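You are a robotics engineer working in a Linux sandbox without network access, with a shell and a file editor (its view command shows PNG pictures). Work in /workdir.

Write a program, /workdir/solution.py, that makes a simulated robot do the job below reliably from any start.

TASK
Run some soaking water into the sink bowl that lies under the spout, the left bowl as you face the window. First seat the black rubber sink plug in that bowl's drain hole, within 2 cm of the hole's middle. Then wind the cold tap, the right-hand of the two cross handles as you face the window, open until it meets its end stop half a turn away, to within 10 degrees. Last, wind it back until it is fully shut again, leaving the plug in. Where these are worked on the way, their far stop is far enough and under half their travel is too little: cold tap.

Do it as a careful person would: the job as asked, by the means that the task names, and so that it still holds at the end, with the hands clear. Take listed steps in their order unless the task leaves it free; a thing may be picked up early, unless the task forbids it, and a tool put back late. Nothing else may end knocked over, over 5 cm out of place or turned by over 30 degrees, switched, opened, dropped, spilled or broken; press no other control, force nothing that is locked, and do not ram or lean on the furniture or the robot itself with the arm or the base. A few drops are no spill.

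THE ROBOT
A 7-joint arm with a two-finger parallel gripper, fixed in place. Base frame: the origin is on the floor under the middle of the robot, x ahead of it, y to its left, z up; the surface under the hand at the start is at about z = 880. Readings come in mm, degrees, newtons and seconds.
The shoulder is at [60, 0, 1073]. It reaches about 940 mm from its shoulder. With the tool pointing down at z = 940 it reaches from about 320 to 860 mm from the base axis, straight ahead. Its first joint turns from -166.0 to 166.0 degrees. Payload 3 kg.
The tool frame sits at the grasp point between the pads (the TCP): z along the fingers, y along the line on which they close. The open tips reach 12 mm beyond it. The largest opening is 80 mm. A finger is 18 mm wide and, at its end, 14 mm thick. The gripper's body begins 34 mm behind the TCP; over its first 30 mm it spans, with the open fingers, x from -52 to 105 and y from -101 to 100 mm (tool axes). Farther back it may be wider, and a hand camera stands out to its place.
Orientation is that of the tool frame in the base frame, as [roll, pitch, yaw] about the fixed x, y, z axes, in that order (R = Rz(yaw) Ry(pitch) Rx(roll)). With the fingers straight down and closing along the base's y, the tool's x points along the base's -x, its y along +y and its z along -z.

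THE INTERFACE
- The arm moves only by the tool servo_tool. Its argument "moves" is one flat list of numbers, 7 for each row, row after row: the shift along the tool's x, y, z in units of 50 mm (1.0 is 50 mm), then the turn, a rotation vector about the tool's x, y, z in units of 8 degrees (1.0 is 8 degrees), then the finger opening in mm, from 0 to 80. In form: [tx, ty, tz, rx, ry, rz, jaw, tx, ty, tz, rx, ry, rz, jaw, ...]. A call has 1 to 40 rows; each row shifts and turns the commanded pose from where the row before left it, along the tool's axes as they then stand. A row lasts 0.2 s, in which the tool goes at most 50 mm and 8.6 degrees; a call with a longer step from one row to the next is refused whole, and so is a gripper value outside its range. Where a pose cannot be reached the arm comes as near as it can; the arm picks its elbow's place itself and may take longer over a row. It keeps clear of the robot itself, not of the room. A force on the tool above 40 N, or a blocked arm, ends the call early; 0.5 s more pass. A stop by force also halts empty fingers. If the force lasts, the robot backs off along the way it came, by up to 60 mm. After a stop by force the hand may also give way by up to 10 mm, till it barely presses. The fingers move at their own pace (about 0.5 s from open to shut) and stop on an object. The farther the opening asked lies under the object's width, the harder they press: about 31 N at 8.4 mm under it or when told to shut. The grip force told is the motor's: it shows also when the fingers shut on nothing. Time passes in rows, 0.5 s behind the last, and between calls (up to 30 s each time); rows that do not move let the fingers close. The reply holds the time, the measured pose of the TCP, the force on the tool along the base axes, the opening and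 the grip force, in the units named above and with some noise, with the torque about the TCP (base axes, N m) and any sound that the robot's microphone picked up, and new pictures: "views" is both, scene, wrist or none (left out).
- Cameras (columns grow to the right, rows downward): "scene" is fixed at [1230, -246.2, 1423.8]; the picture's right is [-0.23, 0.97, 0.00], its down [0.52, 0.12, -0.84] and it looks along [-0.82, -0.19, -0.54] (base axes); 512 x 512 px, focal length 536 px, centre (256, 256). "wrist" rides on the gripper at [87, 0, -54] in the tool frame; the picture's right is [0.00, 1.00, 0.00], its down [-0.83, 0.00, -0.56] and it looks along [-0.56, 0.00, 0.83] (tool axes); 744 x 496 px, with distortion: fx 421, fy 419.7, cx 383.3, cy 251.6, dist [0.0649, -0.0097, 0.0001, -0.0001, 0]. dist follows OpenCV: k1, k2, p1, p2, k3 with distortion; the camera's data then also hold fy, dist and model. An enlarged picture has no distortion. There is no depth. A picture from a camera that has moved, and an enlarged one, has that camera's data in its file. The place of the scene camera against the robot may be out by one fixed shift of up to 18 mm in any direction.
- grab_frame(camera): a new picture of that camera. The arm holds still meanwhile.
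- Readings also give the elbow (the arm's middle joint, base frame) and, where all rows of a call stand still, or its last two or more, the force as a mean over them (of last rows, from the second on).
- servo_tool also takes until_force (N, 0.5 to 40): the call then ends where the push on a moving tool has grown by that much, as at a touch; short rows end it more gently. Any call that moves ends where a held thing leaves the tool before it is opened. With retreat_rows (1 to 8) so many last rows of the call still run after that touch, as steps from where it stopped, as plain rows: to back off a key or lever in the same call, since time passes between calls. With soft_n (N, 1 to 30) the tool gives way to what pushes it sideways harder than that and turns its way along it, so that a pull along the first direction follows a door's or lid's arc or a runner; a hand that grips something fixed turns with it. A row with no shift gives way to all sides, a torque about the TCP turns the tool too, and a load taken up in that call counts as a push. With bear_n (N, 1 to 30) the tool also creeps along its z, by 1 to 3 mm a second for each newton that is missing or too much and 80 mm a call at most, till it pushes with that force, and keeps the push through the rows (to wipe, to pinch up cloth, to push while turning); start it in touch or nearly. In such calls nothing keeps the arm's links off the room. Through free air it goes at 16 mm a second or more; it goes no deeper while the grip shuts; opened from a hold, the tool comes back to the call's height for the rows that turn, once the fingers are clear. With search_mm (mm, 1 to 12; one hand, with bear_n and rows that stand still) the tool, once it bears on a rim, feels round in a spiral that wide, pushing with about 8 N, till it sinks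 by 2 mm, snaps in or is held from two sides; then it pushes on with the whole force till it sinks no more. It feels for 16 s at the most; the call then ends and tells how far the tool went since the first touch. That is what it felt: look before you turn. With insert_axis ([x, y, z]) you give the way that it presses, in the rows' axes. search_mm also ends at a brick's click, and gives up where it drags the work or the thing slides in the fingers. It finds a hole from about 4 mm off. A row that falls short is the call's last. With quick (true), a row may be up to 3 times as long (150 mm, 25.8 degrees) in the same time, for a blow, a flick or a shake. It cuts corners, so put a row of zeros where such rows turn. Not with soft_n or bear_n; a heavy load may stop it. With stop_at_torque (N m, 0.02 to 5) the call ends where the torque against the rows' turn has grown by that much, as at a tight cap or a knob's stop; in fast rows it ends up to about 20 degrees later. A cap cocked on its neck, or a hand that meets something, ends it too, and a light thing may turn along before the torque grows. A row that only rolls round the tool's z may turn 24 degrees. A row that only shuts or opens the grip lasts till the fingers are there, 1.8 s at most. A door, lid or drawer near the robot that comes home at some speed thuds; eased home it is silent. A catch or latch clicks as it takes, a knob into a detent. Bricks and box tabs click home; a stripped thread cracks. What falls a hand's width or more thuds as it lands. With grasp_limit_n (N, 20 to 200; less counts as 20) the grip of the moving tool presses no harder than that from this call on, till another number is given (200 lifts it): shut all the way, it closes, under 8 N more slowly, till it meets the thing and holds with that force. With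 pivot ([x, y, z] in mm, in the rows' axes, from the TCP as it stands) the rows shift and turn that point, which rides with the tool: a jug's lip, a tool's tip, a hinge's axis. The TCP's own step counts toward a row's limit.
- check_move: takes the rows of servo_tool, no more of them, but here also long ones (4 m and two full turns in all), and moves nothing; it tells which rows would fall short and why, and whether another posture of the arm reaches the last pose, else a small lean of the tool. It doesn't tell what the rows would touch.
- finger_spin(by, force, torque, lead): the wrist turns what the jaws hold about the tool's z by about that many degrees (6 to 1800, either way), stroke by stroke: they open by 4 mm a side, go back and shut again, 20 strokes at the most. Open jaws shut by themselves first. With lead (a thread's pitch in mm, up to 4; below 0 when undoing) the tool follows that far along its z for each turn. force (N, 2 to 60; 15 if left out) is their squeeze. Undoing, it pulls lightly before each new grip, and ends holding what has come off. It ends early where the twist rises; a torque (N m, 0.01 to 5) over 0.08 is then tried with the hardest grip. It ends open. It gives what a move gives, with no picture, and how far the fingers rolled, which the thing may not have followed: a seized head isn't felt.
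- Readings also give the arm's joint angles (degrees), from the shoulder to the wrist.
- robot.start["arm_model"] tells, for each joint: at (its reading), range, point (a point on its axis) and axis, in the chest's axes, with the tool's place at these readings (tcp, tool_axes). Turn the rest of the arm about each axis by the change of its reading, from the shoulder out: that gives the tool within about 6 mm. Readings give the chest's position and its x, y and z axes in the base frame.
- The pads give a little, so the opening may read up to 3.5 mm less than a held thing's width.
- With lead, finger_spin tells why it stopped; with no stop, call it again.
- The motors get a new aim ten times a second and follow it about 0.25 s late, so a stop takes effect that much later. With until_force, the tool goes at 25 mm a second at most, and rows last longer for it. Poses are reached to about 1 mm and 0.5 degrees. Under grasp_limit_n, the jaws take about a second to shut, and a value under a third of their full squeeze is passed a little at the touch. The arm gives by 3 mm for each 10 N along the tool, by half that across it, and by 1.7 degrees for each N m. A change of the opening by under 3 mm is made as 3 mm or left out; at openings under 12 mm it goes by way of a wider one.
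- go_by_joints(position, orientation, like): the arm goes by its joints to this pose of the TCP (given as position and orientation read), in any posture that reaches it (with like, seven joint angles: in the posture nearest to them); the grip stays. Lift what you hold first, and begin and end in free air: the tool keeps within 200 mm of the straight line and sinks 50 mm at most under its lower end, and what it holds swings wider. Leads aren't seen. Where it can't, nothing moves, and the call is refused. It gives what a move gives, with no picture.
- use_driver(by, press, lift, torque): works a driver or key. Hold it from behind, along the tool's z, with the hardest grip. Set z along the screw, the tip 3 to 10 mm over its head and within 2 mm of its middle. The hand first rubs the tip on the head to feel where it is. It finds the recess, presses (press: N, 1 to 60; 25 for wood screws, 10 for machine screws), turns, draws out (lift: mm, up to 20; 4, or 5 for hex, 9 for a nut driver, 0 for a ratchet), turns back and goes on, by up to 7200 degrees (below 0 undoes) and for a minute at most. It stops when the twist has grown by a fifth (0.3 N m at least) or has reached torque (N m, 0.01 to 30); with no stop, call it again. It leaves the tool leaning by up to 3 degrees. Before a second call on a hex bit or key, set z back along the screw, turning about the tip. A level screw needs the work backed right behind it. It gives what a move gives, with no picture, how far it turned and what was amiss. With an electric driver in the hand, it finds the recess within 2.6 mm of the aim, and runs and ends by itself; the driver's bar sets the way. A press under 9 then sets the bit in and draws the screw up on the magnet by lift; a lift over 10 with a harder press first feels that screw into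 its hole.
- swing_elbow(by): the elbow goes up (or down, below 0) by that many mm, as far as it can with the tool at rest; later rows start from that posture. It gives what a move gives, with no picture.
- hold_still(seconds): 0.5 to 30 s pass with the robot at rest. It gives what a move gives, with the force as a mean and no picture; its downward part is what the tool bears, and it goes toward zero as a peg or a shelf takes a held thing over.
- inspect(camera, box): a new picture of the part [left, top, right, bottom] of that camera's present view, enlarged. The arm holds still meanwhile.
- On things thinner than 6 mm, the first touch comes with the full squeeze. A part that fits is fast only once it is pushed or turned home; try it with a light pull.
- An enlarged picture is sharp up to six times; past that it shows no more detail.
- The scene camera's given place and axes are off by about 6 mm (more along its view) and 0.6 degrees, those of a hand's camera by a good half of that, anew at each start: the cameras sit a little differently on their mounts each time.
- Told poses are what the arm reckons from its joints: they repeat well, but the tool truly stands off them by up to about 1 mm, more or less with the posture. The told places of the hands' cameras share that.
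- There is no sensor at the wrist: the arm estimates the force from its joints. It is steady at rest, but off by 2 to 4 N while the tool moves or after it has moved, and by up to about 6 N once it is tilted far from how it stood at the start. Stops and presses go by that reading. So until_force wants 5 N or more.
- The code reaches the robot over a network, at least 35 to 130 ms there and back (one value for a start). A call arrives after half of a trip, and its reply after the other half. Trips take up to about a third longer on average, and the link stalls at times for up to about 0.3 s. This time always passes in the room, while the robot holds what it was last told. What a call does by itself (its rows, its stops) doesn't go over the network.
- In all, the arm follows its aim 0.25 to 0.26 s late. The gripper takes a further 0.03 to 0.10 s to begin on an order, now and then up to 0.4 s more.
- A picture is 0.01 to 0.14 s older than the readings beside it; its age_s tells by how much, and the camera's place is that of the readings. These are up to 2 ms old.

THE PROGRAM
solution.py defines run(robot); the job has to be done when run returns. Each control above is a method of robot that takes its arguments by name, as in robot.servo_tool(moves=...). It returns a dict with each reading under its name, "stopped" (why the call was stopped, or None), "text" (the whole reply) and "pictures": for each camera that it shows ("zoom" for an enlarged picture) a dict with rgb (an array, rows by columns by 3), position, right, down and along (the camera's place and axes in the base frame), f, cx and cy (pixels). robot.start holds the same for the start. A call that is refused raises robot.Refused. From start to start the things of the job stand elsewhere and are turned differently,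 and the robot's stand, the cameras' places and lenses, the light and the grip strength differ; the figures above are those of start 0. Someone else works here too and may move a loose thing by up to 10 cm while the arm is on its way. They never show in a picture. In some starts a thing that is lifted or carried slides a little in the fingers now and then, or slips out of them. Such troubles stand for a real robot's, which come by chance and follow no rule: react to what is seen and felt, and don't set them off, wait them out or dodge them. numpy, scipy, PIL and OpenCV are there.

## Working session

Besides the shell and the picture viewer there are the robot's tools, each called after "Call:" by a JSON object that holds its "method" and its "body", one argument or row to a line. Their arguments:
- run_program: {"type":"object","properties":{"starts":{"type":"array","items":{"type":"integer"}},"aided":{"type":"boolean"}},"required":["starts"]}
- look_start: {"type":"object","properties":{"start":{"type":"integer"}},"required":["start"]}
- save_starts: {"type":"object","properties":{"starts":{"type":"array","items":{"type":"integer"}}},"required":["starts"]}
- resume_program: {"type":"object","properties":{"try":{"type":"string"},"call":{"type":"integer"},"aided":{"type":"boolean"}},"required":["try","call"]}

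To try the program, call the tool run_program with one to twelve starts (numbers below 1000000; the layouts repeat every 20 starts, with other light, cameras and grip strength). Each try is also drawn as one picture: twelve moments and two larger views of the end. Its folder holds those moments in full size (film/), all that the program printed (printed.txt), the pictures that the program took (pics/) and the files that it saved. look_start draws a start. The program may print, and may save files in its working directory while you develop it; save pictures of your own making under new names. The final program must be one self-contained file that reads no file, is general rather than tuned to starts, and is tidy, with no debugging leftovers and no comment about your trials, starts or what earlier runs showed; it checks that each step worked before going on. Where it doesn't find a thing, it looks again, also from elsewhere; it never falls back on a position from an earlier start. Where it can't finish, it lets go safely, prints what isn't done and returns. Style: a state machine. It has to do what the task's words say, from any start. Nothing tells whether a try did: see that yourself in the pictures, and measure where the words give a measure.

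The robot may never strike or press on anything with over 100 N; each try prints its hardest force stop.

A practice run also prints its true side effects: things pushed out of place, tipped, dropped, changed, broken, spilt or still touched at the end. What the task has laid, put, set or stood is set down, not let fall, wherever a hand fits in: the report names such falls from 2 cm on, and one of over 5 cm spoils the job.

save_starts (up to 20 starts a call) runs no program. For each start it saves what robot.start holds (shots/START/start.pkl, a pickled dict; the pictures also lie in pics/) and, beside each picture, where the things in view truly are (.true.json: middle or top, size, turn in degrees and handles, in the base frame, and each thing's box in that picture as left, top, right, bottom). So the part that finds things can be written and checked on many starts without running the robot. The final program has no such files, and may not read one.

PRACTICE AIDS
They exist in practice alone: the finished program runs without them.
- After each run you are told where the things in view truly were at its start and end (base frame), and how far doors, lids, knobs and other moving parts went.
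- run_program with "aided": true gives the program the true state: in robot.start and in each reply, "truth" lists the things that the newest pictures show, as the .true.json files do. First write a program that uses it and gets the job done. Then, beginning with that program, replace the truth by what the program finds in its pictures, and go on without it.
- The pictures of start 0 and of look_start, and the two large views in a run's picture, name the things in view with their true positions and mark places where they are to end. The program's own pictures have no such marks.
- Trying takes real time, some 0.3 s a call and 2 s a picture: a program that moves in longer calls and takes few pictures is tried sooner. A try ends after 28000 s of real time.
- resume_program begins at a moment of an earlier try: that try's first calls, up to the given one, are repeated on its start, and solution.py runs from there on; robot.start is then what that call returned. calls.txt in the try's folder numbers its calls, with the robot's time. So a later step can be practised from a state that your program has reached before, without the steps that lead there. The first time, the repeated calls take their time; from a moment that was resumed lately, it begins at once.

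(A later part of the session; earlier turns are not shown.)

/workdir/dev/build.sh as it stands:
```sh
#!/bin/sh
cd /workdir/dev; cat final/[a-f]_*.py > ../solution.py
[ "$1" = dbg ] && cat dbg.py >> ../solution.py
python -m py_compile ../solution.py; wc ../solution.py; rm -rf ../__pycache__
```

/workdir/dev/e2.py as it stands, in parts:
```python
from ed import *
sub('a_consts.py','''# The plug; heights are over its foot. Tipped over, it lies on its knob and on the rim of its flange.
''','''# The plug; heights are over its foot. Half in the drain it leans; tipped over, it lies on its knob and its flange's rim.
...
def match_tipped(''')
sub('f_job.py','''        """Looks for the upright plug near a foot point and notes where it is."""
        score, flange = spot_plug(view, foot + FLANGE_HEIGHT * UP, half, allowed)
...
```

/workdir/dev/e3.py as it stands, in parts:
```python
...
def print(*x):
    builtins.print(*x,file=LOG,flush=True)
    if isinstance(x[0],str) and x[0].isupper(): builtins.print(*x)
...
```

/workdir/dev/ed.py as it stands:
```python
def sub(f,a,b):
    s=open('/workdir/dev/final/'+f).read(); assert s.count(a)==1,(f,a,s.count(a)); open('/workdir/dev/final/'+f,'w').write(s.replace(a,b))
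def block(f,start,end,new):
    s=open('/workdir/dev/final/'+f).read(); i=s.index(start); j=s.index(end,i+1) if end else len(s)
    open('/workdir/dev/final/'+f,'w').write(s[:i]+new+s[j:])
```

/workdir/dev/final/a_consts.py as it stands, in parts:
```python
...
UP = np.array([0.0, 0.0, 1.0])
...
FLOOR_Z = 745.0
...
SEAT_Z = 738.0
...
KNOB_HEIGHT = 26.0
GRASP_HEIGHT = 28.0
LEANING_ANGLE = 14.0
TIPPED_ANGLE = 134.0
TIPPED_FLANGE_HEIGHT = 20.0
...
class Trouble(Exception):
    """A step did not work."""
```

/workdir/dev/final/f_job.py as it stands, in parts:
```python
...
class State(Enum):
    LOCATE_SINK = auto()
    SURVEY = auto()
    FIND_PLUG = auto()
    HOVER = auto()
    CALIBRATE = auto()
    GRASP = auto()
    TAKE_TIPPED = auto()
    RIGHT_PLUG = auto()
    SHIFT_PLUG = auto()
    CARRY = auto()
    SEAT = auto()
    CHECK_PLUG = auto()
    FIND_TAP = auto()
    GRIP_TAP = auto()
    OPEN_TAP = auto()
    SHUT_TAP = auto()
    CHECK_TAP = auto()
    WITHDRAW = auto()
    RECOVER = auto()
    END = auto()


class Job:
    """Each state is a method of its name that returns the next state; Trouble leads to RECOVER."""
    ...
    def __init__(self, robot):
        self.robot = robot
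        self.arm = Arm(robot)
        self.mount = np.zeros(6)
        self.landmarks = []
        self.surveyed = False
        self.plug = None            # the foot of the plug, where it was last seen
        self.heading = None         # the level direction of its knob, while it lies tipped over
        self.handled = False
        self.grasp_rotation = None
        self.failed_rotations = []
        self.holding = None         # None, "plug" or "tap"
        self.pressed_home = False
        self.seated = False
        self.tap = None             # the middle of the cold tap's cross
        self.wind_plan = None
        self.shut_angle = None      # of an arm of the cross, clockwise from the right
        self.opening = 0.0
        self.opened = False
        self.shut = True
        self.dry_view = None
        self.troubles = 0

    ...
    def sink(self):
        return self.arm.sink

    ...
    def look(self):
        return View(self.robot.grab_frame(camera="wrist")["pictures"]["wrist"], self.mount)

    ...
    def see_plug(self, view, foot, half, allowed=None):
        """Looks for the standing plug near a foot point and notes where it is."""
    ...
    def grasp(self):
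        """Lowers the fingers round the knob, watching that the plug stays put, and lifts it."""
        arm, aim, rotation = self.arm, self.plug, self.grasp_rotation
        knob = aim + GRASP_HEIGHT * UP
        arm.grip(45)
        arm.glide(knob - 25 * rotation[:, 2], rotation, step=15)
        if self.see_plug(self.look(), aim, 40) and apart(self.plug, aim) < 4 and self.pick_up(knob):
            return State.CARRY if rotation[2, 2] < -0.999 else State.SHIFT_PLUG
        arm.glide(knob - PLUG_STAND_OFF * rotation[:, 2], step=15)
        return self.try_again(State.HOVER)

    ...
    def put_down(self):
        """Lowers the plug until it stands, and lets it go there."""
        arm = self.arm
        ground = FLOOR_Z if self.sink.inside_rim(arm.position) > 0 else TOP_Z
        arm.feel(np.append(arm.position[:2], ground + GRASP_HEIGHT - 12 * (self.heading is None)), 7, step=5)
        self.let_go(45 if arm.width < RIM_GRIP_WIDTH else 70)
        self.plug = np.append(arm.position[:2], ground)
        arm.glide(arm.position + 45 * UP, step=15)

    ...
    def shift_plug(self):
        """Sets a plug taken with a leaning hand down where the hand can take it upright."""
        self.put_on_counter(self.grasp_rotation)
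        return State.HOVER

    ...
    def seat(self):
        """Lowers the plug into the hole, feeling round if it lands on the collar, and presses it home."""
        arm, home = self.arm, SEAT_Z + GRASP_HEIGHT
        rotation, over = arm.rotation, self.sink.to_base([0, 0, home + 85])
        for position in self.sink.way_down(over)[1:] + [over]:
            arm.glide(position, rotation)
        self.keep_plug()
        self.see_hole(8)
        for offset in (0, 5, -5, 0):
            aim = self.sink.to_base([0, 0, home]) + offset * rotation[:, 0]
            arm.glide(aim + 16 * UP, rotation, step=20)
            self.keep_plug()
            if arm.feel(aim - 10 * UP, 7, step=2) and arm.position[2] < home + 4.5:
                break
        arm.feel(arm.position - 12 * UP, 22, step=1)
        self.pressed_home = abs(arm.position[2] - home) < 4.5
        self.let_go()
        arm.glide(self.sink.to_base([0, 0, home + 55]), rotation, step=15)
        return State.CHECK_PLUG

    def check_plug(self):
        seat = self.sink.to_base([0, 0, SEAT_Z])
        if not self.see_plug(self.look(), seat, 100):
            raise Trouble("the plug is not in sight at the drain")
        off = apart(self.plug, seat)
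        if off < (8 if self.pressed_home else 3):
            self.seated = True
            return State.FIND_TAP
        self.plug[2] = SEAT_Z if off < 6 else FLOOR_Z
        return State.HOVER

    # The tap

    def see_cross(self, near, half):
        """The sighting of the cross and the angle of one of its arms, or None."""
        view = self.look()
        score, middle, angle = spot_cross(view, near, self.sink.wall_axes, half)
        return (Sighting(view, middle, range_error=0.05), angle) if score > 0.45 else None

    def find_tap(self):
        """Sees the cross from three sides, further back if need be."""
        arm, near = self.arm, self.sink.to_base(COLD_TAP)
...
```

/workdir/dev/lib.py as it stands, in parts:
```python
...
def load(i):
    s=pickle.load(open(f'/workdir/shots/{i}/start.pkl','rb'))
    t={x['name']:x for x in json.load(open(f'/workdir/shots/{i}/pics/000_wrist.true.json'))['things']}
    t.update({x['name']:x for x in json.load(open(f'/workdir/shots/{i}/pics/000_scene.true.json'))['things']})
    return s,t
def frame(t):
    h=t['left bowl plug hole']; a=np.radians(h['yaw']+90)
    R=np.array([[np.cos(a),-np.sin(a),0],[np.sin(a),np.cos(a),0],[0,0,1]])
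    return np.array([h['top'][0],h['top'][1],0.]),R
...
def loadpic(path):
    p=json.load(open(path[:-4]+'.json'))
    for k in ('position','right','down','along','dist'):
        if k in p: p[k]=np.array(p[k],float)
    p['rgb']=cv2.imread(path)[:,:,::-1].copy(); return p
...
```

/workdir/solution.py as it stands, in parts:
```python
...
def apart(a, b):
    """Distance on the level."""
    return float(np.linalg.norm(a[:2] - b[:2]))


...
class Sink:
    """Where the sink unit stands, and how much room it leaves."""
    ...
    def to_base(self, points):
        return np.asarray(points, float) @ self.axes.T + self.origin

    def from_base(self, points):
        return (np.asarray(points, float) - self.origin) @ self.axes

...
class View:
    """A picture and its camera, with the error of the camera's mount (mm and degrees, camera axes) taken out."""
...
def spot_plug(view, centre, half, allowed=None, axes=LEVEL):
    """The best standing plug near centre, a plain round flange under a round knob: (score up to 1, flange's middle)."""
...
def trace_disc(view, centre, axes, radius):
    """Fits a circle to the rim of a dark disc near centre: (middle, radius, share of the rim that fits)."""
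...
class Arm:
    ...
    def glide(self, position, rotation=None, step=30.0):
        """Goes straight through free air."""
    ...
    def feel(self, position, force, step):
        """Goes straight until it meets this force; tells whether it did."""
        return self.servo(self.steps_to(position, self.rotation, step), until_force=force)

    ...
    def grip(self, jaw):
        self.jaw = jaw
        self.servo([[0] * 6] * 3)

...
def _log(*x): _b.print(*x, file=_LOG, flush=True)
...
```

```bash
cd /workdir/dev; ./build.sh; cat > p34.py <<'EOF'
import sys,re,glob,time; sys.path.insert(0,'/workdir')
from lib import *
import solution as S
np.set_printoptions(precision=1,suppress=True)
rows=[]
for lg in sorted(glob.glob('/workdir/runs/*/log.txt')):
    d=lg[:-8]; n=int(d.split('start')[1]); s,t=load(n%20); o,R=frame(t)
    log=open(lg).read()
    m=re.search(r'adjust \[([^\]]*)\]',log)
    if not m: continue
    mount=np.array(m.group(1).split(),float)
    L=log.split('\n'); checks=[i for i,l in enumerate(L) if l.startswith('CHECK_PLUG ->')]
    truths=[next((x.strip()[10:] for x in L[i-3:i][::-1] if 'TRUE plug' in x),'')[-36:] for i in checks]
    k=0
    for f in sorted(glob.glob(d+'/pics/*_wrist.png'))[1:]:
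        p=json.load(open(f[:-4]+'.json')); pos=np.array(p['position'])
        if abs(pos[2]-875)>9 or np.linalg.norm(pos[:2]-o[:2])>115: continue
        v=S.View(loadpic(f),mount)
        sc,fl=S.spot_plug(v,o+[0,0,747],30)
        c,r,sh=S.trace_disc(v,fl,S.LEVEL,27.0)
        print(d[-12:],f[-13:-10],'score %.2f r %.1f share %.2f'%(sc,r,sh),((c-o)@R)[:2],truths[k] if k<len(truths) else '?',L[checks[k]].split()[2] if k<len(checks) else ''); k+=1
EOF
python p34.py | sort -k8 -n | cut -c1-130
```

```text
 1227  7094 56938 ../solution.py
/011_start41 062 score 0.13 r 27.7 share 0.20 [-2.   4.1]  FIND_TAP
012_start129 048 score 0.70 r 27.7 share 0.29 [-1.5  0.9]  FIND_TAP
/020_start71 067 score 0.47 r 28.6 share 0.31 [ -3.2 -14.8] .] [ -3.8  -9.  758. ] 16 [0. 3. 9.] HOVER
010_start127 049 score 0.68 r 26.7 share 0.31 [2.7 0. ]  FIND_TAP
015_start139 059 score 0.63 r 27.9 share 0.31 [0.7 0. ]  [ -0.2   0.9 753. ] 0 [ 0.  0. 10.] FIND_TAP
009_start111 074 score 0.66 r 28.6 share 0.33 [ 4.1 -0.4]  FIND_TAP
012_start139 049 score 0.66 r 27.9 share 0.34 [0.1 0.1]  FIND_TAP
/017_start46 120 score 0.66 r 26.9 share 0.35 [1.9 1.6]  [  0.3   0.1 753. ] 0 [ 0.  0. 10.] FIND_TAP
/020_start61 058 score 0.32 r 28.6 share 0.35 [ 8.4 -1.1]  [ -0.3   1.5 753. ] 0 [ 0.  0. 10.] FIND_TAP
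/021_start64 058 score 0.47 r 25.9 share 0.35 [ 2.  -1.2] [  6.9   3.6 759. ] 23 [-3.  3.  9.] HOVER
010_start118 053 score 0.67 r 27.4 share 0.38 [ 5.2 -1.3]  FIND_TAP
/021_start65 079 score 0.64 r 28.0 share 0.39 [ 5.1 -1.2]  [  2.1   1.1 753. ] 0 [ 0.  0. 10.] FIND_TAP
/019_start62 130 score 0.71 r 27.8 share 0.41 [5.9 1. ]  [  0.4   1.4 753. ] 0 [ 0.  0. 10.] FIND_TAP
/020_start68 074 score 0.61 r 27.5 share 0.41 [6.  1.3]  [ -0.2   0.4 753. ] 0 [ 0.  0. 10.] FIND_TAP
012_start137 049 score 0.68 r 27.3 share 0.41 [5.2 0.4]  FIND_TAP
014_start139 054 score 0.61 r 27.2 share 0.41 [ 2.8 -0. ]  [  0.3  -0.5 753. ] 0 [ 0.  0. 10.] FIND_TAP
009_start124 051 score 0.68 r 27.6 share 0.42 [ 2.8 -1.7]  FIND_TAP
010_start108 078 score 0.59 r 27.4 share 0.42 [-1.1 -1. ]  FIND_TAP
015_start137 049 score 0.69 r 27.6 share 0.42 [ 5.7 -0.4]  [  0.3  -0.6 753. ] 0 [ 0.  0. 10.] FIND_TAP
/019_start69 134 score 0.64 r 26.7 share 0.43 [ 1.2 -2.8]  [  0.2   1.8 753. ] 0 [ 0.  0. 10.] FIND_TAP
014_start133 052 score 0.64 r 26.4 share 0.43 [-0.  -2.7]  [  2.5  -0.1 753. ] 0 [ 0.  0. 10.] FIND_TAP
014_start137 050 score 0.69 r 27.4 share 0.43 [ 1.7 -2.1]  [ -0.   -0.4 753. ] 0 [ 0.  0. 10.] FIND_TAP
009_start108 092 score 0.65 r 27.4 share 0.44 [2.8 0.5]  FIND_TAP
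009_start109 048 score 0.67 r 27.5 share 0.44 [4.6 0.6]  FIND_TAP
010_start122 052 score 0.61 r 27.0 share 0.44 [0.2 0.2]  FIND_TAP
012_start138 051 score 0.70 r 27.2 share 0.44 [-0.4 -1. ]  FIND_TAP
013_start133 053 score 0.65 r 27.3 share 0.44 [ 3.8 -0.5]  FIND_TAP
/011_start45 092 score 0.70 r 26.4 share 0.45 [1.3 1.7]  FIND_TAP
/020_start64 063 score 0.40 r 27.4 share 0.45 [-9.2 -4.3] [-10.1  -1.4 757. ] 16 [ 0. -3. 10.] HOVER
012_start136 051 score 0.59 r 27.4 share 0.45 [0.9 0.8]  FIND_TAP
/011_start41 110 score 0.63 r 26.7 share 0.46 [ 2.1 -1.1] ? 
010_start117 050 score 0.62 r 27.9 share 0.46 [-1.1  0.8]  FIND_TAP
015_start133 065 score 0.64 r 26.4 share 0.46 [ 0.2 -3.2]  [  2.1  -1.2 753. ] 0 [ 0.  0. 10.] FIND_TAP
/018_start45 145 score 0.68 r 26.5 share 0.47 [-0.3  0.1]  [ -0.6  -1.1 753. ] 0 [ 0.  0. 10.] FIND_TAP
/018_start47 155 score 0.65 r 27.6 share 0.47 [6.  1.1]  [  0.2   1.2 753. ] 0 [ 0.  0. 10.] FIND_TAP
010_start115 066 score 0.66 r 26.8 share 0.47 [4.9 0.2]  FIND_TAP
010_start120 051 score 0.64 r 26.7 share 0.47 [ 2.6 -3.7]  FIND_TAP
010_start126 051 score 0.61 r 27.1 share 0.47 [1.4 1.9]  FIND_TAP
/011_start44 071 score 0.65 r 26.6 share 0.48 [ 3.8 -0.7]  FIND_TAP
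/020_start73 124 score 0.58 r 26.6 share 0.48 [ 0.4 -2.9]  [  2.7  -0.6 753. ] 0 [ 0.  0. 10.] FIND_TAP
/021_start71 062 score 0.69 r 28.0 share 0.48 [-3.6 -0.1]  [ -1.9   3.5 753. ] 0 [ 0.  0. 10.] FIND_TAP
009_start106 062 score 0.62 r 27.4 share 0.48 [-1.1  0.8]  FIND_TAP
009_start113 051 score 0.60 r 27.0 share 0.48 [2.1 2.5]  FIND_TAP
009_start123 049 score 0.69 r 26.9 share 0.49 [-0.4 -0.5]  FIND_TAP
013_start137 062 score 0.70 r 27.4 share 0.49 [4.9 1.4]  FIND_TAP
/019_start60 147 score 0.63 r 26.9 share 0.50 [ 3.4 -0. ]  [  1.2  -0.6 753. ] 0 [ 0.  0. 10.] FIND_TAP
/021_start70 100 score 0.57 r 27.1 share 0.50 [-1.   0.3]  [ -0.7  -2.4 753. ] 0 [ 0.  0. 10.] FIND_TAP
009_start112 055 score 0.63 r 27.4 share 0.50 [ 5.7 -0. ]  FIND_TAP
010_start119 049 score 0.69 r 28.3 share 0.50 [ 4.1 -1.4]  FIND_TAP
/020_start61 129 score 0.67 r 26.4 share 0.51 [ 1.7 -1. ] ? 
/020_start64 128 score 0.67 r 26.2 share 0.51 [-1.1 -0.4]  [ -1.3  -1.3 753. ] 0 [ 0.  0. 10.] FIND_TAP
010_start116 060 score 0.62 r 27.3 share 0.51 [1.7 0.2]  FIND_TAP
010_start121 049 score 0.71 r 27.4 share 0.51 [5.5 1.8]  FIND_TAP
013_start130 050 score 0.62 r 27.1 share 0.51 [2.3 0.2]  FIND_TAP
013_start139 053 score 0.62 r 27.5 share 0.51 [ 4.1 -0. ]  FIND_TAP
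/019_start66 188 score 0.58 r 26.5 share 0.52 [ 2.5 -0.7]  [ -0.5  -0.5 753. ] 0 [ 0.  0. 10.] FIND_TAP
014_start130 056 score 0.62 r 27.1 share 0.52 [2.2 1. ]  [  0.8   2.  753. ] 0 [ 0.  0. 10.] FIND_TAP
/021_start64 093 score 0.63 r 25.4 share 0.53 [0.5 1.3] [  1.    2.9 757. ] 12 [-2.  0.  9.] FIND_TAP
010_start125 071 score 0.61 r 26.7 share 0.53 [ 0.3 -2.3]  FIND_TAP
012_start128 055 score 0.59 r 27.1 share 0.53 [1.  2.7]  FIND_TAP
012_start130 050 score 0.63 r 27.3 share 0.53 [1.2 0.1]  FIND_TAP
012_start133 052 score 0.63 r 27.4 share 0.53 [-0.1 -2.4]  FIND_TAP
012_start135 050 score 0.65 r 27.3 share 0.53 [ 0.7 -2.6]  FIND_TAP
012_start132 062 score 0.57 r 27.3 share 0.55 [ 1.5 -2.9]  FIND_TAP
/017_start42 137 score 0.64 r 26.5 share 0.57 [-0.5 -0.6]  [ -2.3  -2.3 753. ] 0 [ 0.  0. 10.] FIND_TAP
/020_start63 067 score 0.60 r 26.6 share 0.57 [-1.  -2.4]  [  0.2   0.4 753. ] 0 [ 0.  0. 10.] FIND_TAP
/021_start70 059 score 0.69 r 29.3 share 0.57 [-3.3  4.6] [ -2.5   7.7 757. ] 13 [-2. -2. 10.] HOVER
012_start131 050 score 0.58 r 27.0 share 0.57 [-2.5 -0.5]  FIND_TAP
/011_start40 101 score 0.55 r 26.8 share 0.58 [-0.9 -3.9]  FIND_TAP
/019_start67 108 score 0.63 r 27.3 share 0.58 [ 0.7 -0.7]  [  2.9  -0.9 753. ] 0 [ 0.  0. 10.] FIND_TAP
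015_start130 049 score 0.60 r 27.2 share 0.58 [ 0.6 -0.6]  [ -1.3   0.  753. ] 0 [ 0.  0. 10.] FIND_TAP
008_start105 050 score 0.63 r 27.2 share 0.59 [ 2.5 -1.4]  FIND_TAP
009_start110 052 score 0.60 r 27.3 share 0.62 [-1.2 -0.7]  FIND_TAP
013_start134 066 score 0.66 r 27.4 share 0.62 [-2.9 -1.8]  FIND_TAP
009_start107 049 score 0.59 r 27.5 share 0.66 [0.1 0.6]  FIND_TAP
012_start134 069 score 0.64 r 27.4 share 0.68 [-1. -2.]  FIND_TAP
009_start114 071 score 0.65 r 27.3 share 0.73 [-1.  -1.3]  FIND_TAP
```

```bash
cd /workdir/dev; cat > e3.py <<'EOF'
from ed import *
sub('a_consts.py','GRASP_HEIGHT = 28.0\n','GRASP_HEIGHT = 28.0\nPRESS_HEIGHT = 47.0\n')
sub('f_job.py','        self.pressed_home = False\n','')
sub('f_job.py','''        self.pressed_home = abs(arm.position[2] - home) < 4.5
''','')
sub('f_job.py','    CHECK_PLUG = auto()\n','    CHECK_PLUG = auto()\n    PRESS_PLUG = auto()\n')
block('f_job.py','    def check_plug(self):','    # The tap\n','''    def check_plug(self):
        seat = self.sink.to_base([0, 0, SEAT_Z])
        if not self.see_plug(self.look(), seat, 100):
            raise Trouble("the plug is not in sight at the drain")
        if apart(self.plug, seat) < 8:
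            return State.PRESS_PLUG
        self.plug[2] = FLOOR_Z
        return State.HOVER

    def press_plug(self):
        """Presses on the knob with the shut fingertips; the knob's height tells whether the plug sits flat."""
        arm, over = self.arm, self.arm.position
        top = self.sink.to_base([0, 0, SEAT_Z + PRESS_HEIGHT])
        arm.grip(2)
        arm.glide(top + 14 * UP, step=15)
        self.seated = arm.feel(top - 14 * UP, 15, step=2) and abs(arm.position[2] - top[2]) < 2.5
        arm.glide(over, step=15)
        arm.grip(45)
        return State.FIND_TAP if self.seated else State.HOVER

''')
sub('f_job.py','''            return State.CARRY if rotation[2, 2] < -0.999 else State.SHIFT_PLUG
''','''            square = rotation[2, 2] < -0.999 and apart(aim, self.sink.origin) > 30
            return State.CARRY if square else State.SHIFT_PLUG
''')
sub('f_job.py','''        """Sets a plug taken with a leaning hand down where the hand can take it upright."""''',
 '''        """Sets a plug taken with a leaning hand, or from the drain's collar, down where the hand can take it square."""''')
EOF
python e3.py; ./build.sh dbg; cat >> ../solution.py <<'EOF'

_pp = Job.press_plug
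def _p2(self):
    r = _pp(self); self.look_truth = Job.look
    s, self.seated = self.seated, False; self.look(); self.seated = s
    return State.END if r is State.FIND_TAP else r
Job.press_plug = _p2
EOF
python -m py_compile ../solution.py; rm -rf ../__pycache__
```

```text
 1281  7522 60300 ../solution.py
```

Call:
{"method": "run_program", "body": {
  "starts": [80,84,87,92],
  "aided": true
}}

```text
start 80: the program ran to its end; ended at 518 s after 372 calls; force stops 0; side effects: none; picture: runs/022_start80/film.png
truly, at the start (base frame, mm): sink plug middle [317.0, -328.0, 895.0], turned -36.0 degrees; left bowl plug hole top [734.0, -363.0, 738.0], turned -135.0 degrees; cold tap middle [642.0, -596.0, 1049.0], turned to 0.0 degrees (shut 0.0, open 180.0)
truly, at the end (base frame, mm): sink plug middle [733.0, -364.0, 753.0], turned -146.0 degrees; left bowl plug hole top [734.0, -363.0, 738.0], turned -135.0 degrees; cold tap middle [642.0, -596.0, 1049.0], turned to 0.0 degrees (shut 0.0, open 180.0); hot tap middle [766.0, -472.0, 1036.0], turned to 0.0 degrees (shut 0.0, open 180.0); swivel spout middle [760.0, -482.0, 1215.0], turned to 0.0 degrees (shut 0.0, open 104.0)
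truly, parts that move: cold tap turns from 0 (shut) to 180 (open) degrees: 0 at the start, 0 to 0 on the way, 0 at the end; swivel spout turns from 0 (shut) to 104 (open) degrees: 0 at the start, 0 to 0 on the way, 0 at the end; hot tap turns from 0 (shut) to 180 (open) degrees: 0 at the start, 0 to 0 on the way, 0 at the end
CARRY: a move was stopped: the held thing left the tool; the commanded pose is now the measured one
HOVER: too many attempts
Not done: the plug is not seated; the cold tap was not wound open to its stop.

start 84: the program ran to its end; ended at 514 s after 387 calls; force stops 0; side effects: none; picture: runs/022_start84/film.png
truly, at the start (base frame, mm): sink plug middle [113.0, -380.0, 895.0], turned -23.0 degrees; left bowl plug hole top [212.0, -726.0, 738.0], turned 180.0 degrees; cold tap middle [-18.0, -826.0, 1049.0], turned to 0.0 degrees (shut 0.0, open 180.0); swivel spout middle [146.0, -828.0, 1215.0], turned to 0.0 degrees (shut 0.0, open 104.0); hot tap middle [158.0, -826.0, 1036.0], turned to 0.0 degrees (shut 0.0, open 180.0)
truly, at the end (base frame, mm): sink plug middle [213.0, -726.0, 753.0], turned -116.0 degrees; left bowl plug hole top [212.0, -726.0, 738.0], turned 180.0 degrees; cold tap middle [-18.0, -826.0, 1049.0], turned to 0.0 degrees (shut 0.0, open 180.0); swivel spout middle [146.0, -828.0, 1215.0], turned to 0.0 degrees (shut 0.0, open 104.0)
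truly, parts that move: cold tap turns from 0 (shut) to 180 (open) degrees: 0 at the start, 0 to 0 on the way, 0 at the end; swivel spout turns from 0 (shut) to 104 (open) degrees: 0 at the start, 0 to 0 on the way, 0 at the end; hot tap turns from 0 (shut) to 180 (open) degrees: 0 at the start, 0 to 0 on the way, 0 at the end
HOVER: too many attempts
Not done: the plug is not seated; the cold tap was not wound open to its stop.

start 87: the program ran to its end; ended at 496 s after 381 calls; force stops 1, the hardest at 40 N; side effects: none; picture: runs/022_start87/film.png
truly, at the start (base frame, mm): sink plug middle [532.0, -143.0, 895.0], turned 148.0 degrees; left bowl plug hole top [663.0, -434.0, 738.0], turned -135.0 degrees; cold tap middle [571.0, -667.0, 1049.0], turned to 0.0 degrees (shut 0.0, open 180.0)
truly, at the end (base frame, mm): sink plug middle [664.0, -435.0, 753.0], turned -69.0 degrees; left bowl plug hole top [663.0, -434.0, 738.0], turned -135.0 degrees; cold tap middle [571.0, -667.0, 1049.0], turned to 0.0 degrees (shut 0.0, open 180.0); hot tap middle [696.0, -543.0, 1036.0], turned to 0.0 degrees (shut 0.0, open 180.0); swivel spout middle [689.0, -552.0, 1215.0], turned to 0.0 degrees (shut 0.0, open 104.0)
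truly, parts that move: cold tap turns from 0 (shut) to 180 (open) degrees: 0 at the start, 0 to 0 on the way, 0 at the end; swivel spout turns from 0 (shut) to 104 (open) degrees: 0 at the start, 0 to 0 on the way, 0 at the end; hot tap turns from 0 (shut) to 180 (open) degrees: 0 at the start, 0 to 0 on the way, 0 at the end
HOVER: too many attempts
Not done: the plug is not seated; the cold tap was not wound open to its stop.

start 92: the program ran to its end; ended at 482 s after 357 calls; force stops 0; side effects: none; picture: runs/022_start92/film.png
truly, at the start (base frame, mm): sink plug middle [331.0, 139.0, 895.0], turned -84.0 degrees; left bowl plug hole top [576.0, 593.0, 738.0], turned -45.0 degrees; cold tap middle [809.0, 500.0, 1049.0], turned to 0.0 degrees (shut 0.0, open 180.0)
truly, at the end (base frame, mm): sink plug middle [306.0, 384.0, 895.0], turned -178.0 degrees; left bowl plug hole top [576.0, 593.0, 738.0], turned -45.0 degrees; cold tap middle [809.0, 500.0, 1049.0], turned to 0.0 degrees (shut 0.0, open 180.0)
truly, parts that move: cold tap turns from 0 (shut) to 180 (open) degrees: 0 at the start, 0 to 0 on the way, 0 at the end; hot tap turns from 0 (shut) to 180 (open) degrees: 0 at the start, 0 to 0 on the way, 0 at the end; swivel spout turns from 0 (shut) to 104 (open) degrees: 0 at the start, 0 to 0 on the way, 0 at the end
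HOVER: too many attempts
Not done: the plug is not seated; the cold tap was not wound open to its stop.
```

```bash
cd /workdir; for d in runs/022_*; do echo == $d; sed -n '/^SEAT ->/,$p' $d/log.txt | cut -c1-170 | head -14; done
```

```text
== runs/022_start80
SEAT -> CHECK_PLUG t 68.3 [ -0.2  -0.9 819.9] w 45.1 q [-23.  58.  -8.  66.   9.  57.  95.]
    TRUE plug [ 732. -363.  753.] [ -1.7  -0.7 753. ] 0 [ 0.  0. 10.]
    spot_plug 0.62 [ 732.1 -363.7  747. ]
CHECK_PLUG -> PRESS_PLUG t 68.3 [ -0.2  -0.9 819.9] w 45.1 q [-23.  58.  -8.  66.   9.  57.  95.]
    grip 2 None [ -0.1  -0.5 820.5] F [1.4, 0.8, 0.5] T [0.14, 0.03, 0.15] w 2.2 0.1
    feel  False [  0.9   0.  775. ] F [-1.8, 0.3, 7.3] T [0.14, 0.08, 0.14] w 2.7 1.4
    grip 45 None [ -0.2  -0.5 819.8] F [0.2, -1.1, -0.4] T [0.14, -0.17, 0.01] w 45.2 0.1
PRESS_PLUG -> HOVER t 77.3 [ -0.2  -0.5 819.8] w 45.2 q [-23.  58.  -9.  66.   9.  56.  94.]
    TRUE plug [ 732. -363.  753.] [ -1.7  -0.7 753. ] 0 [ 0.  0. 10.]
    plan_grasp [  0.    0.  -57.3] [-11.  68. -29.  62.  32.  57. 107.]
    TRUE plug [ 732. -363.  753.] [ -1.7  -0.7 753. ] 0 [ 0.  0. 10.]
    spot_plug 0.62 [ 732.1 -363.7  747. ]
HOVER -> GRASP t 84.1 [ -1.9  -1.2 837.2] w 45.2 q [ -9.  61. -31.  66.  30.  61. 107.]
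    grip 45 None [ -1.6  -1.4 836.4] F [-0.2, 0.0, -0.6] T [-0.03, -0.02, -0.02] w 45.2 0.0
== runs/022_start84
SEAT -> CHECK_PLUG t 67.6 [ -0.2   0.7 821.1] w 44.8 q [-74.  53.  -5.  75.   5.  52.  91.]
    TRUE plug [ 212. -728.  753.] [  0.9   0.8 753. ] 0 [ 0.  0. 10.]
    spot_plug 0.68 [ 211.2 -728.7  747. ]
CHECK_PLUG -> PRESS_PLUG t 67.6 [ -0.2   0.7 821.1] w 44.8 q [-74.  53.  -5.  75.   5.  52.  91.]
    grip 2 None [  0.    0.8 821.6] F [1.6, -2.4, -0.5] T [0.24, 0.14, 0.01] w 1.5 0.0
    feel  True [  0.8  -0.1 777.3] F [1.9, -2.4, 2.3] T [0.3, 0.06, 0.07] w 1.5 0.1
    grip 45 None [  0.    0.6 821.1] F [0.4, -0.5, 1.5] T [0.09, -0.01, 0.01] w 44.8 0.0
PRESS_PLUG -> HOVER t 77.2 [  0.    0.6 821.1] w 44.8 q [-74.  53.  -6.  75.   6.  52.  91.]
    TRUE plug [ 212. -728.  753.] [  0.9   0.8 753. ] 0 [ 0.  0. 10.]
    plan_grasp [  0.    0.  -57.3] [-61.  63. -25.  71.  28.  52. 107.]
    TRUE plug [ 212. -728.  753.] [  0.9   0.8 753. ] 0 [ 0.  0. 10.]
    spot_plug 0.66 [ 211.2 -728.7  747. ]
HOVER -> GRASP t 84.0 [  0.3   0.1 835.4] w 44.8 q [-58.  56. -30.  74.  30.  58. 106.]
    grip 45 None [  0.1  -0.5 835.1] F [0.4, -0.2, 1.1] T [0.01, -0.03, 0.03] w 44.8 0.0
== runs/022_start87
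SEAT -> CHECK_PLUG t 63.5 [ -0.6  -0.2 820.6] w 45.0 q [-36.  53.   1.  75.  -1.  52.  92.]
    TRUE plug [ 664. -434.  753.] [  0.4  -0.9 753. ] 0 [ 0.  0. 10.]
    spot_plug 0.6 [ 663.5 -433.1  747. ]
CHECK_PLUG -> PRESS_PLUG t 63.5 [ -0.6  -0.2 820.6] w 45.0 q [-36.  53.   1.  75.  -1.  52.  92.]
    grip 2 None [  0.1  -0.1 821.2] F [-1.6, -0.4, 0.7] T [0.09, -0.32, 0.06] w 1.8 0.1
    feel  True [  0.3   0.3 778.6] F [-2.1, -2.1, 2.3] T [0.24, -0.36, 0.08] w 1.8 0.0
    grip 45 None [ -0.9  -0.2 819.7] F [-1.7, 0.1, 0.6] T [0.05, -0.23, 0.03] w 45.0 0.1
PRESS_PLUG -> HOVER t 71.9 [ -0.9  -0.2 819.7] w 45.0 q [-36.  53.  -0.  75.   0.  52.  92.]
    TRUE plug [ 664. -434.  753.] [  0.4  -0.9 753. ] 0 [ 0.  0. 10.]
    plan_grasp [  0.    0.  -57.3] [-38.  59.   4.  73.  -4.  48. 107.]
    TRUE plug [ 664. -434.  753.] [  0.4  -0.9 753. ] 0 [ 0.  0. 10.]
    spot_plug 0.66 [ 663.5 -432.3  747. ]
HOVER -> GRASP t 78.1 [ -1.6  -0.9 835.5] w 45.0 q [-36.  51.   0.  76.   0.  53. 105.]
    grip 45 None [ -2.2  -1.  834.9] F [-0.9, 1.0, 0.4] T [-0.1, -0.24, 0.07] w 45.0 0.1
== runs/022_start92
SEAT -> CHECK_PLUG t 71.4 [ -0.5  -0.2 821.7] w 45.1 q [50. 64. -2. 54.  2. 62. 86.]
    TRUE plug [576. 594. 753.] [  0.9   2.2 753. ] 0 [ 0.  0. 10.]
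    spot_plug 0.62 [576.9 592.6 747. ]
CHECK_PLUG -> PRESS_PLUG t 71.4 [ -0.5  -0.2 821.7] w 45.1 q [50. 64. -2. 54.  2. 62. 86.]
    grip 2 None [ -0.3  -0.2 822. ] F [-0.3, 0.4, 0.5] T [-0.12, 0.06, -0.08] w 2.2 0.1
    feel  True [  0.8   0.1 778. ] F [-1.2, -0.6, 4.1] T [-0.01, 0.04, -0.07] w 2.2 0.1
    grip 45 None [ -1.   -0.2 820.9] F [-0.3, -1.2, 1.6] T [0.28, 0.1, -0.04] w 44.6 0.1
PRESS_PLUG -> HOVER t 80.0 [ -1.   -0.2 820.9] w 44.6 q [50. 64. -2. 54.  2. 62. 86.]
    TRUE plug [576. 594. 753.] [  0.9   2.2 753. ] 0 [ 0.  0. 10.]
    plan_grasp [  0.    0.  -57.3] [ 46.  71.   5.  49.  -6.  60. 107.]
    TRUE plug [576. 594. 753.] [  0.9   2.2 753. ] 0 [ 0.  0. 10.]
    spot_plug 0.65 [576.9 592.6 747. ]
HOVER -> GRASP t 87.2 [  0.2   0.8 835.1] w 44.6 q [ 47.  63.   4.  54.  -4.  64. 106.]
    grip 45 None [  0.3   0.9 835.5] F [-1.0, 1.4, 1.4] T [-0.12, 0.01, -0.09] w 44.6 0.1
```

```bash
cd /workdir; for d in runs/022_*; do echo == $d; grep -B2 '^PRESS_PLUG ->' $d/log.txt | grep feel | sed 's/ T \[.*//' | awk '{gsub(/[\[\],]/," "); printf "%s:%s(%s) ", substr($2,1,1),$5,$9}'; echo; grep -B3 '^SEAT ->' $d/log.txt | grep 'feel' | sed 's/ T \[.*//' | awk '{gsub(/[\[\],]/," "); printf "%s:%s(%s) ", substr($2,1,1),$5,$9}'; echo; done; grep -h -B4 -A3 '!!!' runs/022_start87/log.txt runs/022_start80/log.txt | cut -c1-220
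```

```text
== runs/022_start80
F:775.(7.3) T:775.7(7.6) T:776.2(4.9) T:777.7(5.0) T:776.4(1.5) F:775.1(7.3) T:777.2(3.9) 
T:767.4(1.6) T:767.4(4.9) T:766.3(2.8) T:766.1(3.2) T:766.4(2.5) F:764.7(19.2) T:767.4(2.4) F:766.1(17.7) T:765.5(1.8) T:765.4(4.3) T:767.2(1.8) T:767.2(6.4) T:766.2(1.9) T:766.2(4.5) 
== runs/022_start84
T:777.3(2.3) T:777.(1.0) T:777.3(4.9) T:777.7(0.5) T:777.8(3.5) F:775.3(7.5) T:778.2(7.5) T:778.4(4.8) 
T:767.2(1.2) F:765.6(18.2) T:766.(1.6) T:765.9(1.7) T:767.4(0.0) F:767.3(17.8) T:766.2(1.2) T:766.1(2.9) T:767.5(0.6) F:766.5(15.4) T:766.(0.8) T:765.9(-1.0) T:767.2(1.2) F:767.(19.8) T:767.2(1.1) T:767.1(2.4) 
== runs/022_start87
T:778.6(2.3) T:778.8(6.0) T:778.(9.3) T:778.(2.9) T:777.8(4.9) T:778.5(2.6) T:777.6(6.5) T:777.4(2.2) 
T:766.6(2.2) T:766.6(2.7) T:766.8(1.7) T:766.7(6.4) T:765.8(2.5) T:765.8(2.6) T:765.8(2.4) F:765.3(21.3) T:766.(1.7) T:765.9(1.3) T:766.1(1.4) T:766.(2.1) T:766.2(2.2) T:766.2(3.3) T:766.4(1.3) T:766.3(2.1) 
== runs/022_start92
T:778.(4.1) T:776.8(2.7) T:778.1(7.3) T:777.3(5.5) T:777.4(2.7) T:778.3(2.5) T:777.2(3.4) 
T:766.2(2.1) F:766.1(18.2) T:766.(2.7) T:766.(2.5) T:767.2(2.0) T:766.8(6.0) T:766.1(3.3) T:766.(1.9) T:765.3(2.3) T:765.3(2.5) T:766.6(0.6) T:766.3(4.6) T:766.6(1.8) T:766.5(4.9) 
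    spot_plug 0.44 [ 663.6 -433.8  747. ]
    feel  False [ -1.1  -0.4 765.9] F [-1.7, -0.9, 0.7] T [0.17, -0.13, 0.03] w 45.0 0.0
    grip 0 None [ -1.2  -0.6 765.6] F [-1.7, -0.3, 1.3] T [0.07, -0.09, 0.01] w 12.0 41.7
GRASP -> SHIFT_PLUG t 387.4 [ -1.9  -0.  802.3] w 12.0 q [-36.  54.   1.  75.  -1.  51. 105.]
!!! STOP 395.6 [-340.2   40.2  907.5] 12.0 stopped in row 9: the force on the tool passed its limit at 40 N (the readings are from after the stop); the commanded pose is now the measured one
    feel  True [-340.2   40.2  907.5] F [-1.9, -0.5, 1.1] T [0.13, -0.27, 0.02] w 12.0 42.4
    grip 45 None [-340.2   40.2  907.5] F [-2.0, -0.5, 1.2] T [0.15, -0.27, 0.03] w 45.0 0.1
SHIFT_PLUG -> HOVER t 398.3 [-340.    39.8  952.6] w 45.0 q [-19. -10.  -4. 150.  -1.  40.  99.]
--
    spot_plug 0.56 [520.8 -95.  889. ]
    feel  False [-340.6   39.9  907.6] F [3.0, 2.0, 1.0] T [-0.25, 0.19, 0.18] w 44.9 0.0
    grip 0 None [-340.6   39.8  907.8] F [1.3, 1.9, 1.8] T [-0.23, 0.1, 0.07] w 12.7 29.0
GRASP -> CARRY t 180.4 [-340.6   40.1  944.7] w 13.3 q [-20.  -2.   9. 142.  -0.  40.  75.]
!!! STOP 181.1 [-340.3   40.1  944.7] 0.0 the held thing left the tool; the commanded pose is now the measured one
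    grip 45 None [-340.4   40.1  944.6] F [0.9, -0.3, -1.5] T [0.05, 0.06, -0.05] w 44.9 0.1
RECOVER -> FIND_PLUG t 182.5 [-340.4   40.1  944.6] w 44.9 q [-20.  -2.   9. 142.  -0.  40.  75.]
    grip 80 None [-340.4   40.1  944.6] F [0.9, -0.3, -1.5] T [0.05, 0.04, -0.07] w 79.9 0.1
```

```bash
cd /workdir/dev; cat > e4.py <<'EOF'
from ed import *
sub('a_consts.py','PRESS_HEIGHT = 47.0','PRESS_HEIGHT = 39.0')
sub('f_job.py','''        self.seated = arm.feel(top - 14 * UP, 15, step=2) and abs(arm.position[2] - top[2]) < 2.5
''','''        self.seated = arm.feel(top - 14 * UP, 15, step=2) and -6 < arm.position[2] - top[2] < 3
''')
sub('f_job.py','- 12 * (self.heading is None)), 7, step=5)','- 12 * (self.heading is None)), 7, step=2.5)')
EOF
python e4.py; ./build.sh dbg; cat > inj_seat2.py <<'EOF'

_seat, _hole = Job.seat, Job.see_hole
def _inj(self):
    if getattr(self, 'injected', False): return _seat(self)
    self.injected = True
    rng = np.random.default_rng(int(self.robot.start['pictures']['wrist']['rgb'].sum()) % 1000)
    a, r = rng.uniform(0, 6.28), rng.choice([7, 9, 11, 14])
    true = self.sink
    self.arm.sink = Sink(*(true.origin[:2] + r * np.array([np.cos(a), np.sin(a)])), true.yaw)
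    Job.see_hole = lambda s, h: True
    _log('INJECT seat off', true.from_base(self.sink.origin))
    try: return _seat(self)
    finally: self.arm.sink = true; Job.see_hole = _hole
Job.seat = _inj
_pp = Job.press_plug
def _p2(self):
    r = _pp(self)
    s, self.seated = self.seated, False; self.look(); self.seated = s
    return State.END if r is State.FIND_TAP else r
Job.press_plug = _p2
EOF
cat inj_seat2.py >> ../solution.py; python -m py_compile ../solution.py; rm -rf ../__pycache__
```

```text
 1281  7524 60300 ../solution.py
```

Call:
{"method": "run_program", "body": {
  "starts": [64,70,71,81,82,83,85,86],
  "aided": true
}}

```text
start 64: the program ran to its end; ended at 171 s after 115 calls; force stops 0; side effects: none; picture: runs/023_start64/film.png
truly, at the start (base frame, mm): sink plug middle [113.0, -380.0, 895.0], turned -23.0 degrees; left bowl plug hole top [212.0, -726.0, 738.0], turned 180.0 degrees; cold tap middle [-18.0, -826.0, 1049.0], turned to 0.0 degrees (shut 0.0, open 180.0); swivel spout middle [146.0, -828.0, 1215.0], turned to 0.0 degrees (shut 0.0, open 104.0); hot tap middle [158.0, -826.0, 1036.0], turned to 0.0 degrees (shut 0.0, open 180.0)
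truly, at the end (base frame, mm): sink plug middle [212.0, -727.0, 753.0], turned 132.0 degrees; left bowl plug hole top [212.0, -726.0, 738.0], turned 180.0 degrees; cold tap middle [-18.0, -826.0, 1049.0], turned to 0.0 degrees (shut 0.0, open 180.0); hot tap middle [158.0, -826.0, 1036.0], turned to 0.0 degrees (shut 0.0, open 180.0); swivel spout middle [146.0, -828.0, 1215.0], turned to 0.0 degrees (shut 0.0, open 104.0)
truly, parts that move: cold tap turns from 0 (shut) to 180 (open) degrees: 0 at the start, 0 to 0 on the way, 0 at the end; swivel spout turns from 0 (shut) to 104 (open) degrees: 0 at the start, 0 to 0 on the way, 0 at the end; hot tap turns from 0 (shut) to 180 (open) degrees: 0 at the start, 0 to 0 on the way, 0 at the end
CARRY: a move was stopped: the held thing left the tool; the commanded pose is now the measured one
Not done: the cold tap was not wound open to its stop.

start 70: the program ran to its end; ended at 79 s after 50 calls; force stops 0; side effects: none; picture: runs/023_start70/film.png
truly, at the start (base frame, mm): sink plug middle [566.0, -120.0, 895.0], turned 0.0 degrees; left bowl plug hole top [699.0, -399.0, 738.0], turned -135.0 degrees; cold tap middle [606.0, -632.0, 1049.0], turned to 0.0 degrees (shut 0.0, open 180.0); swivel spout middle [725.0, -517.0, 1215.0], turned to 0.0 degrees (shut 0.0, open 104.0)
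truly, at the end (base frame, mm): sink plug middle [698.0, -397.0, 753.0], turned -9.0 degrees; left bowl plug hole top [699.0, -399.0, 738.0], turned -135.0 degrees; cold tap middle [606.0, -632.0, 1049.0], turned to 0.0 degrees (shut 0.0, open 180.0); hot tap middle [731.0, -507.0, 1036.0], turned to 0.0 degrees (shut 0.0, open 180.0); swivel spout middle [725.0, -517.0, 1215.0], turned to 0.0 degrees (shut 0.0, open 104.0)
truly, parts that move: cold tap turns from 0 (shut) to 180 (open) degrees: 0 at the start, 0 to 0 on the way, 0 at the end; swivel spout turns from 0 (shut) to 104 (open) degrees: 0 at the start, 0 to 0 on the way, 0 at the end; hot tap turns from 0 (shut) to 180 (open) degrees: 0 at the start, 0 to 0 on the way, 0 at the end
Not done: the cold tap was not wound open to its stop.

start 71: the program ran to its end; ended at 182 s after 112 calls; force stops 1, the hardest at 76 N; side effects: none; picture: runs/023_start71/film.png
truly, at the start (base frame, mm): sink plug middle [305.0, -123.0, 895.0], turned -70.0 degrees; left bowl plug hole top [726.0, 112.0, 738.0], turned -90.0 degrees; cold tap middle [825.0, -118.0, 1049.0], turned to 0.0 degrees (shut 0.0, open 180.0)
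truly, at the end (base frame, mm): sink plug middle [728.0, 113.0, 753.0], turned 150.0 degrees; left bowl plug hole top [726.0, 112.0, 738.0], turned -90.0 degrees; cold tap middle [825.0, -118.0, 1049.0], turned to 0.0 degrees (shut 0.0, open 180.0); hot tap middle [826.0, 58.0, 1036.0], turned to 0.0 degrees (shut 0.0, open 180.0); swivel spout middle [828.0, 47.0, 1215.0], turned to 0.0 degrees (shut 0.0, open 104.0)
truly, parts that move: cold tap turns from 0 (shut) to 180 (open) degrees: 0 at the start, 0 to 0 on the way, 0 at the end; hot tap turns from 0 (shut) to 180 (open) degrees: 0 at the start, 0 to 0 on the way, 0 at the end; swivel spout turns from 0 (shut) to 104 (open) degrees: 0 at the start, 0 to 0 on the way, 0 at the end
CARRY: a move was stopped: the held thing left the tool; the commanded pose is now the measured one
Not done: the cold tap was not wound open to its stop.

start 81: the program ran to its end; ended at 368 s after 113 calls; force stops 0; side effects: right plug tipped; right plug was dropped, not set down; picture: runs/023_start81/film.png
truly, at the start (base frame, mm): sink plug middle [218.0, -344.0, 895.0], turned 167.0 degrees; left bowl plug hole top [212.0, -726.0, 738.0], turned 180.0 degrees; cold tap middle [-18.0, -826.0, 1049.0], turned to 0.0 degrees (shut 0.0, open 180.0)
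truly, at the end (base frame, mm): sink plug middle [522.0, -721.0, 761.0], turned -82.0 degrees; left bowl plug hole top [212.0, -726.0, 738.0], turned 180.0 degrees; cold tap middle [-18.0, -826.0, 1049.0], turned to 0.0 degrees (shut 0.0, open 180.0); hot tap middle [158.0, -826.0, 1036.0], turned to 0.0 degrees (shut 0.0, open 180.0); swivel spout middle [146.0, -828.0, 1215.0], turned to 0.0 degrees (shut 0.0, open 104.0)
truly, parts that move: cold tap turns from 0 (shut) to 180 (open) degrees: 0 at the start, 0 to 0 on the way, 0 at the end; hot tap turns from 0 (shut) to 180 (open) degrees: 0 at the start, 0 to 0 on the way, 0 at the end; swivel spout turns from 0 (shut) to 104 (open) degrees: 0 at the start, 0 to 0 on the way, 0 at the end
CARRY: a move was stopped: the held thing left the tool; the commanded pose is now the measured one
TAKE_TIPPED: the arm cannot reach the plug
TAKE_TIPPED: the arm cannot reach the plug
TAKE_TIPPED: the arm cannot reach the plug
TAKE_TIPPED: the arm cannot reach the plug
TAKE_TIPPED: the arm cannot reach the plug
TAKE_TIPPED: the arm cannot reach the plug
TAKE_TIPPED: the arm cannot reach the plug
Not done: the plug is not seated; the cold tap was not wound open to its stop.

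start 82: the program ran to its end; ended at 83 s after 53 calls; force stops 0; side effects: none; picture: runs/023_start82/film.png
truly, at the start (base frame, mm): sink plug middle [118.0, -427.0, 895.0], turned 146.0 degrees; left bowl plug hole top [262.0, -726.0, 738.0], turned -180.0 degrees; cold tap middle [32.0, -826.0, 1049.0], turned to 0.0 degrees (shut 0.0, open 180.0); swivel spout middle [197.0, -828.0, 1215.0], turned to 0.0 degrees (shut 0.0, open 104.0)
truly, at the end (base frame, mm): sink plug middle [271.0, -725.0, 757.0], turned 162.0 degrees; left bowl plug hole top [262.0, -726.0, 738.0], turned -180.0 degrees; cold tap middle [32.0, -826.0, 1049.0], turned to 0.0 degrees (shut 0.0, open 180.0); hot tap middle [208.0, -826.0, 1036.0], turned to 0.0 degrees (shut 0.0, open 180.0); swivel spout middle [197.0, -828.0, 1215.0], turned to 0.0 degrees (shut 0.0, open 104.0)
truly, parts that move: cold tap turns from 0 (shut) to 180 (open) degrees: 0 at the start, 0 to 0 on the way, 0 at the end; swivel spout turns from 0 (shut) to 104 (open) degrees: 0 at the start, 0 to 0 on the way, 0 at the end; hot tap turns from 0 (shut) to 180 (open) degrees: 0 at the start, 0 to 0 on the way, 0 at the end
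Not done: the cold tap was not wound open to its stop.

start 83: the program ran to its end; ended at 80 s after 50 calls; force stops 0; side effects: none; picture: runs/023_start83/film.png
truly, at the start (base frame, mm): sink plug middle [197.0, -402.0, 895.0], turned -11.0 degrees; left bowl plug hole top [699.0, -328.0, 738.0], turned -135.0 degrees; cold tap middle [606.0, -561.0, 1049.0], turned to 0.0 degrees (shut 0.0, open 180.0)
truly, at the end (base frame, mm): sink plug middle [696.0, -328.0, 753.0], turned 37.0 degrees; left bowl plug hole top [699.0, -328.0, 738.0], turned -135.0 degrees; cold tap middle [606.0, -561.0, 1049.0], turned to 0.0 degrees (shut 0.0, open 180.0); hot tap middle [731.0, -437.0, 1036.0], turned to 0.0 degrees (shut 0.0, open 180.0); swivel spout middle [725.0, -446.0, 1215.0], turned to 0.0 degrees (shut 0.0, open 104.0)
truly, parts that move: cold tap turns from 0 (shut) to 180 (open) degrees: 0 at the start, 0 to 0 on the way, 0 at the end; swivel spout turns from 0 (shut) to 104 (open) degrees: 0 at the start, 0 to 0 on the way, 0 at the end; hot tap turns from 0 (shut) to 180 (open) degrees: 0 at the start, 0 to 0 on the way, 0 at the end
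Not done: the cold tap was not wound open to its stop.

start 85: the program ran to its end; ended at 170 s after 100 calls; force stops 0; side effects: none; picture: runs/023_start85/film.png
truly, at the start (base frame, mm): sink plug middle [265.0, 181.0, 895.0], turned -30.0 degrees; left bowl plug hole top [726.0, 312.0, 738.0], turned -90.0 degrees; cold tap middle [826.0, 82.0, 1049.0], turned to 0.0 degrees (shut 0.0, open 180.0); swivel spout middle [828.0, 247.0, 1215.0], turned to 0.0 degrees (shut 0.0, open 104.0)
truly, at the end (base frame, mm): sink plug middle [727.0, 311.0, 753.0], turned -128.0 degrees; left bowl plug hole top [726.0, 312.0, 738.0], turned -90.0 degrees; cold tap middle [826.0, 82.0, 1049.0], turned to 0.0 degrees (shut 0.0, open 180.0); hot tap middle [826.0, 258.0, 1036.0], turned to 0.0 degrees (shut 0.0, open 180.0); swivel spout middle [828.0, 247.0, 1215.0], turned to 0.0 degrees (shut 0.0, open 104.0)
truly, parts that move: cold tap turns from 0 (shut) to 180 (open) degrees: 0 at the start, 0 to 0 on the way, 0 at the end; swivel spout turns from 0 (shut) to 104 (open) degrees: 0 at the start, 0 to 0 on the way, 0 at the end; hot tap turns from 0 (shut) to 180 (open) degrees: 0 at the start, 0 to 0 on the way, 0 at the end
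Not done: the cold tap was not wound open to its stop.

start 86: the program ran to its end; ended at 86 s after 48 calls; force stops 0; side effects: none; picture: runs/023_start86/film.png
truly, at the start (base frame, mm): sink plug middle [319.0, -116.0, 895.0], turned -74.0 degrees; left bowl plug hole top [726.0, 112.0, 738.0], turned -90.0 degrees; cold tap middle [826.0, -118.0, 1049.0], turned to 0.0 degrees (shut 0.0, open 180.0); swivel spout middle [828.0, 47.0, 1215.0], turned to 0.0 degrees (shut 0.0, open 104.0); hot tap middle [826.0, 58.0, 1036.0], turned to 0.0 degrees (shut 0.0, open 180.0)
truly, at the end (base frame, mm): sink plug middle [728.0, 114.0, 753.0], turned -134.0 degrees; left bowl plug hole top [726.0, 112.0, 738.0], turned -90.0 degrees; cold tap middle [826.0, -118.0, 1049.0], turned to 0.0 degrees (shut 0.0, open 180.0); hot tap middle [826.0, 58.0, 1036.0], turned to 0.0 degrees (shut 0.0, open 180.0); swivel spout middle [828.0, 47.0, 1215.0], turned to 0.0 degrees (shut 0.0, open 104.0)
truly, parts that move: cold tap turns from 0 (shut) to 180 (open) degrees: 0 at the start, 0 to 0 on the way, 0 at the end; swivel spout turns from 0 (shut) to 104 (open) degrees: 0 at the start, 0 to 0 on the way, 0 at the end; hot tap turns from 0 (shut) to 180 (open) degrees: 0 at the start, 0 to 0 on the way, 0 at the end
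Not done: the cold tap was not wound open to its stop.
```

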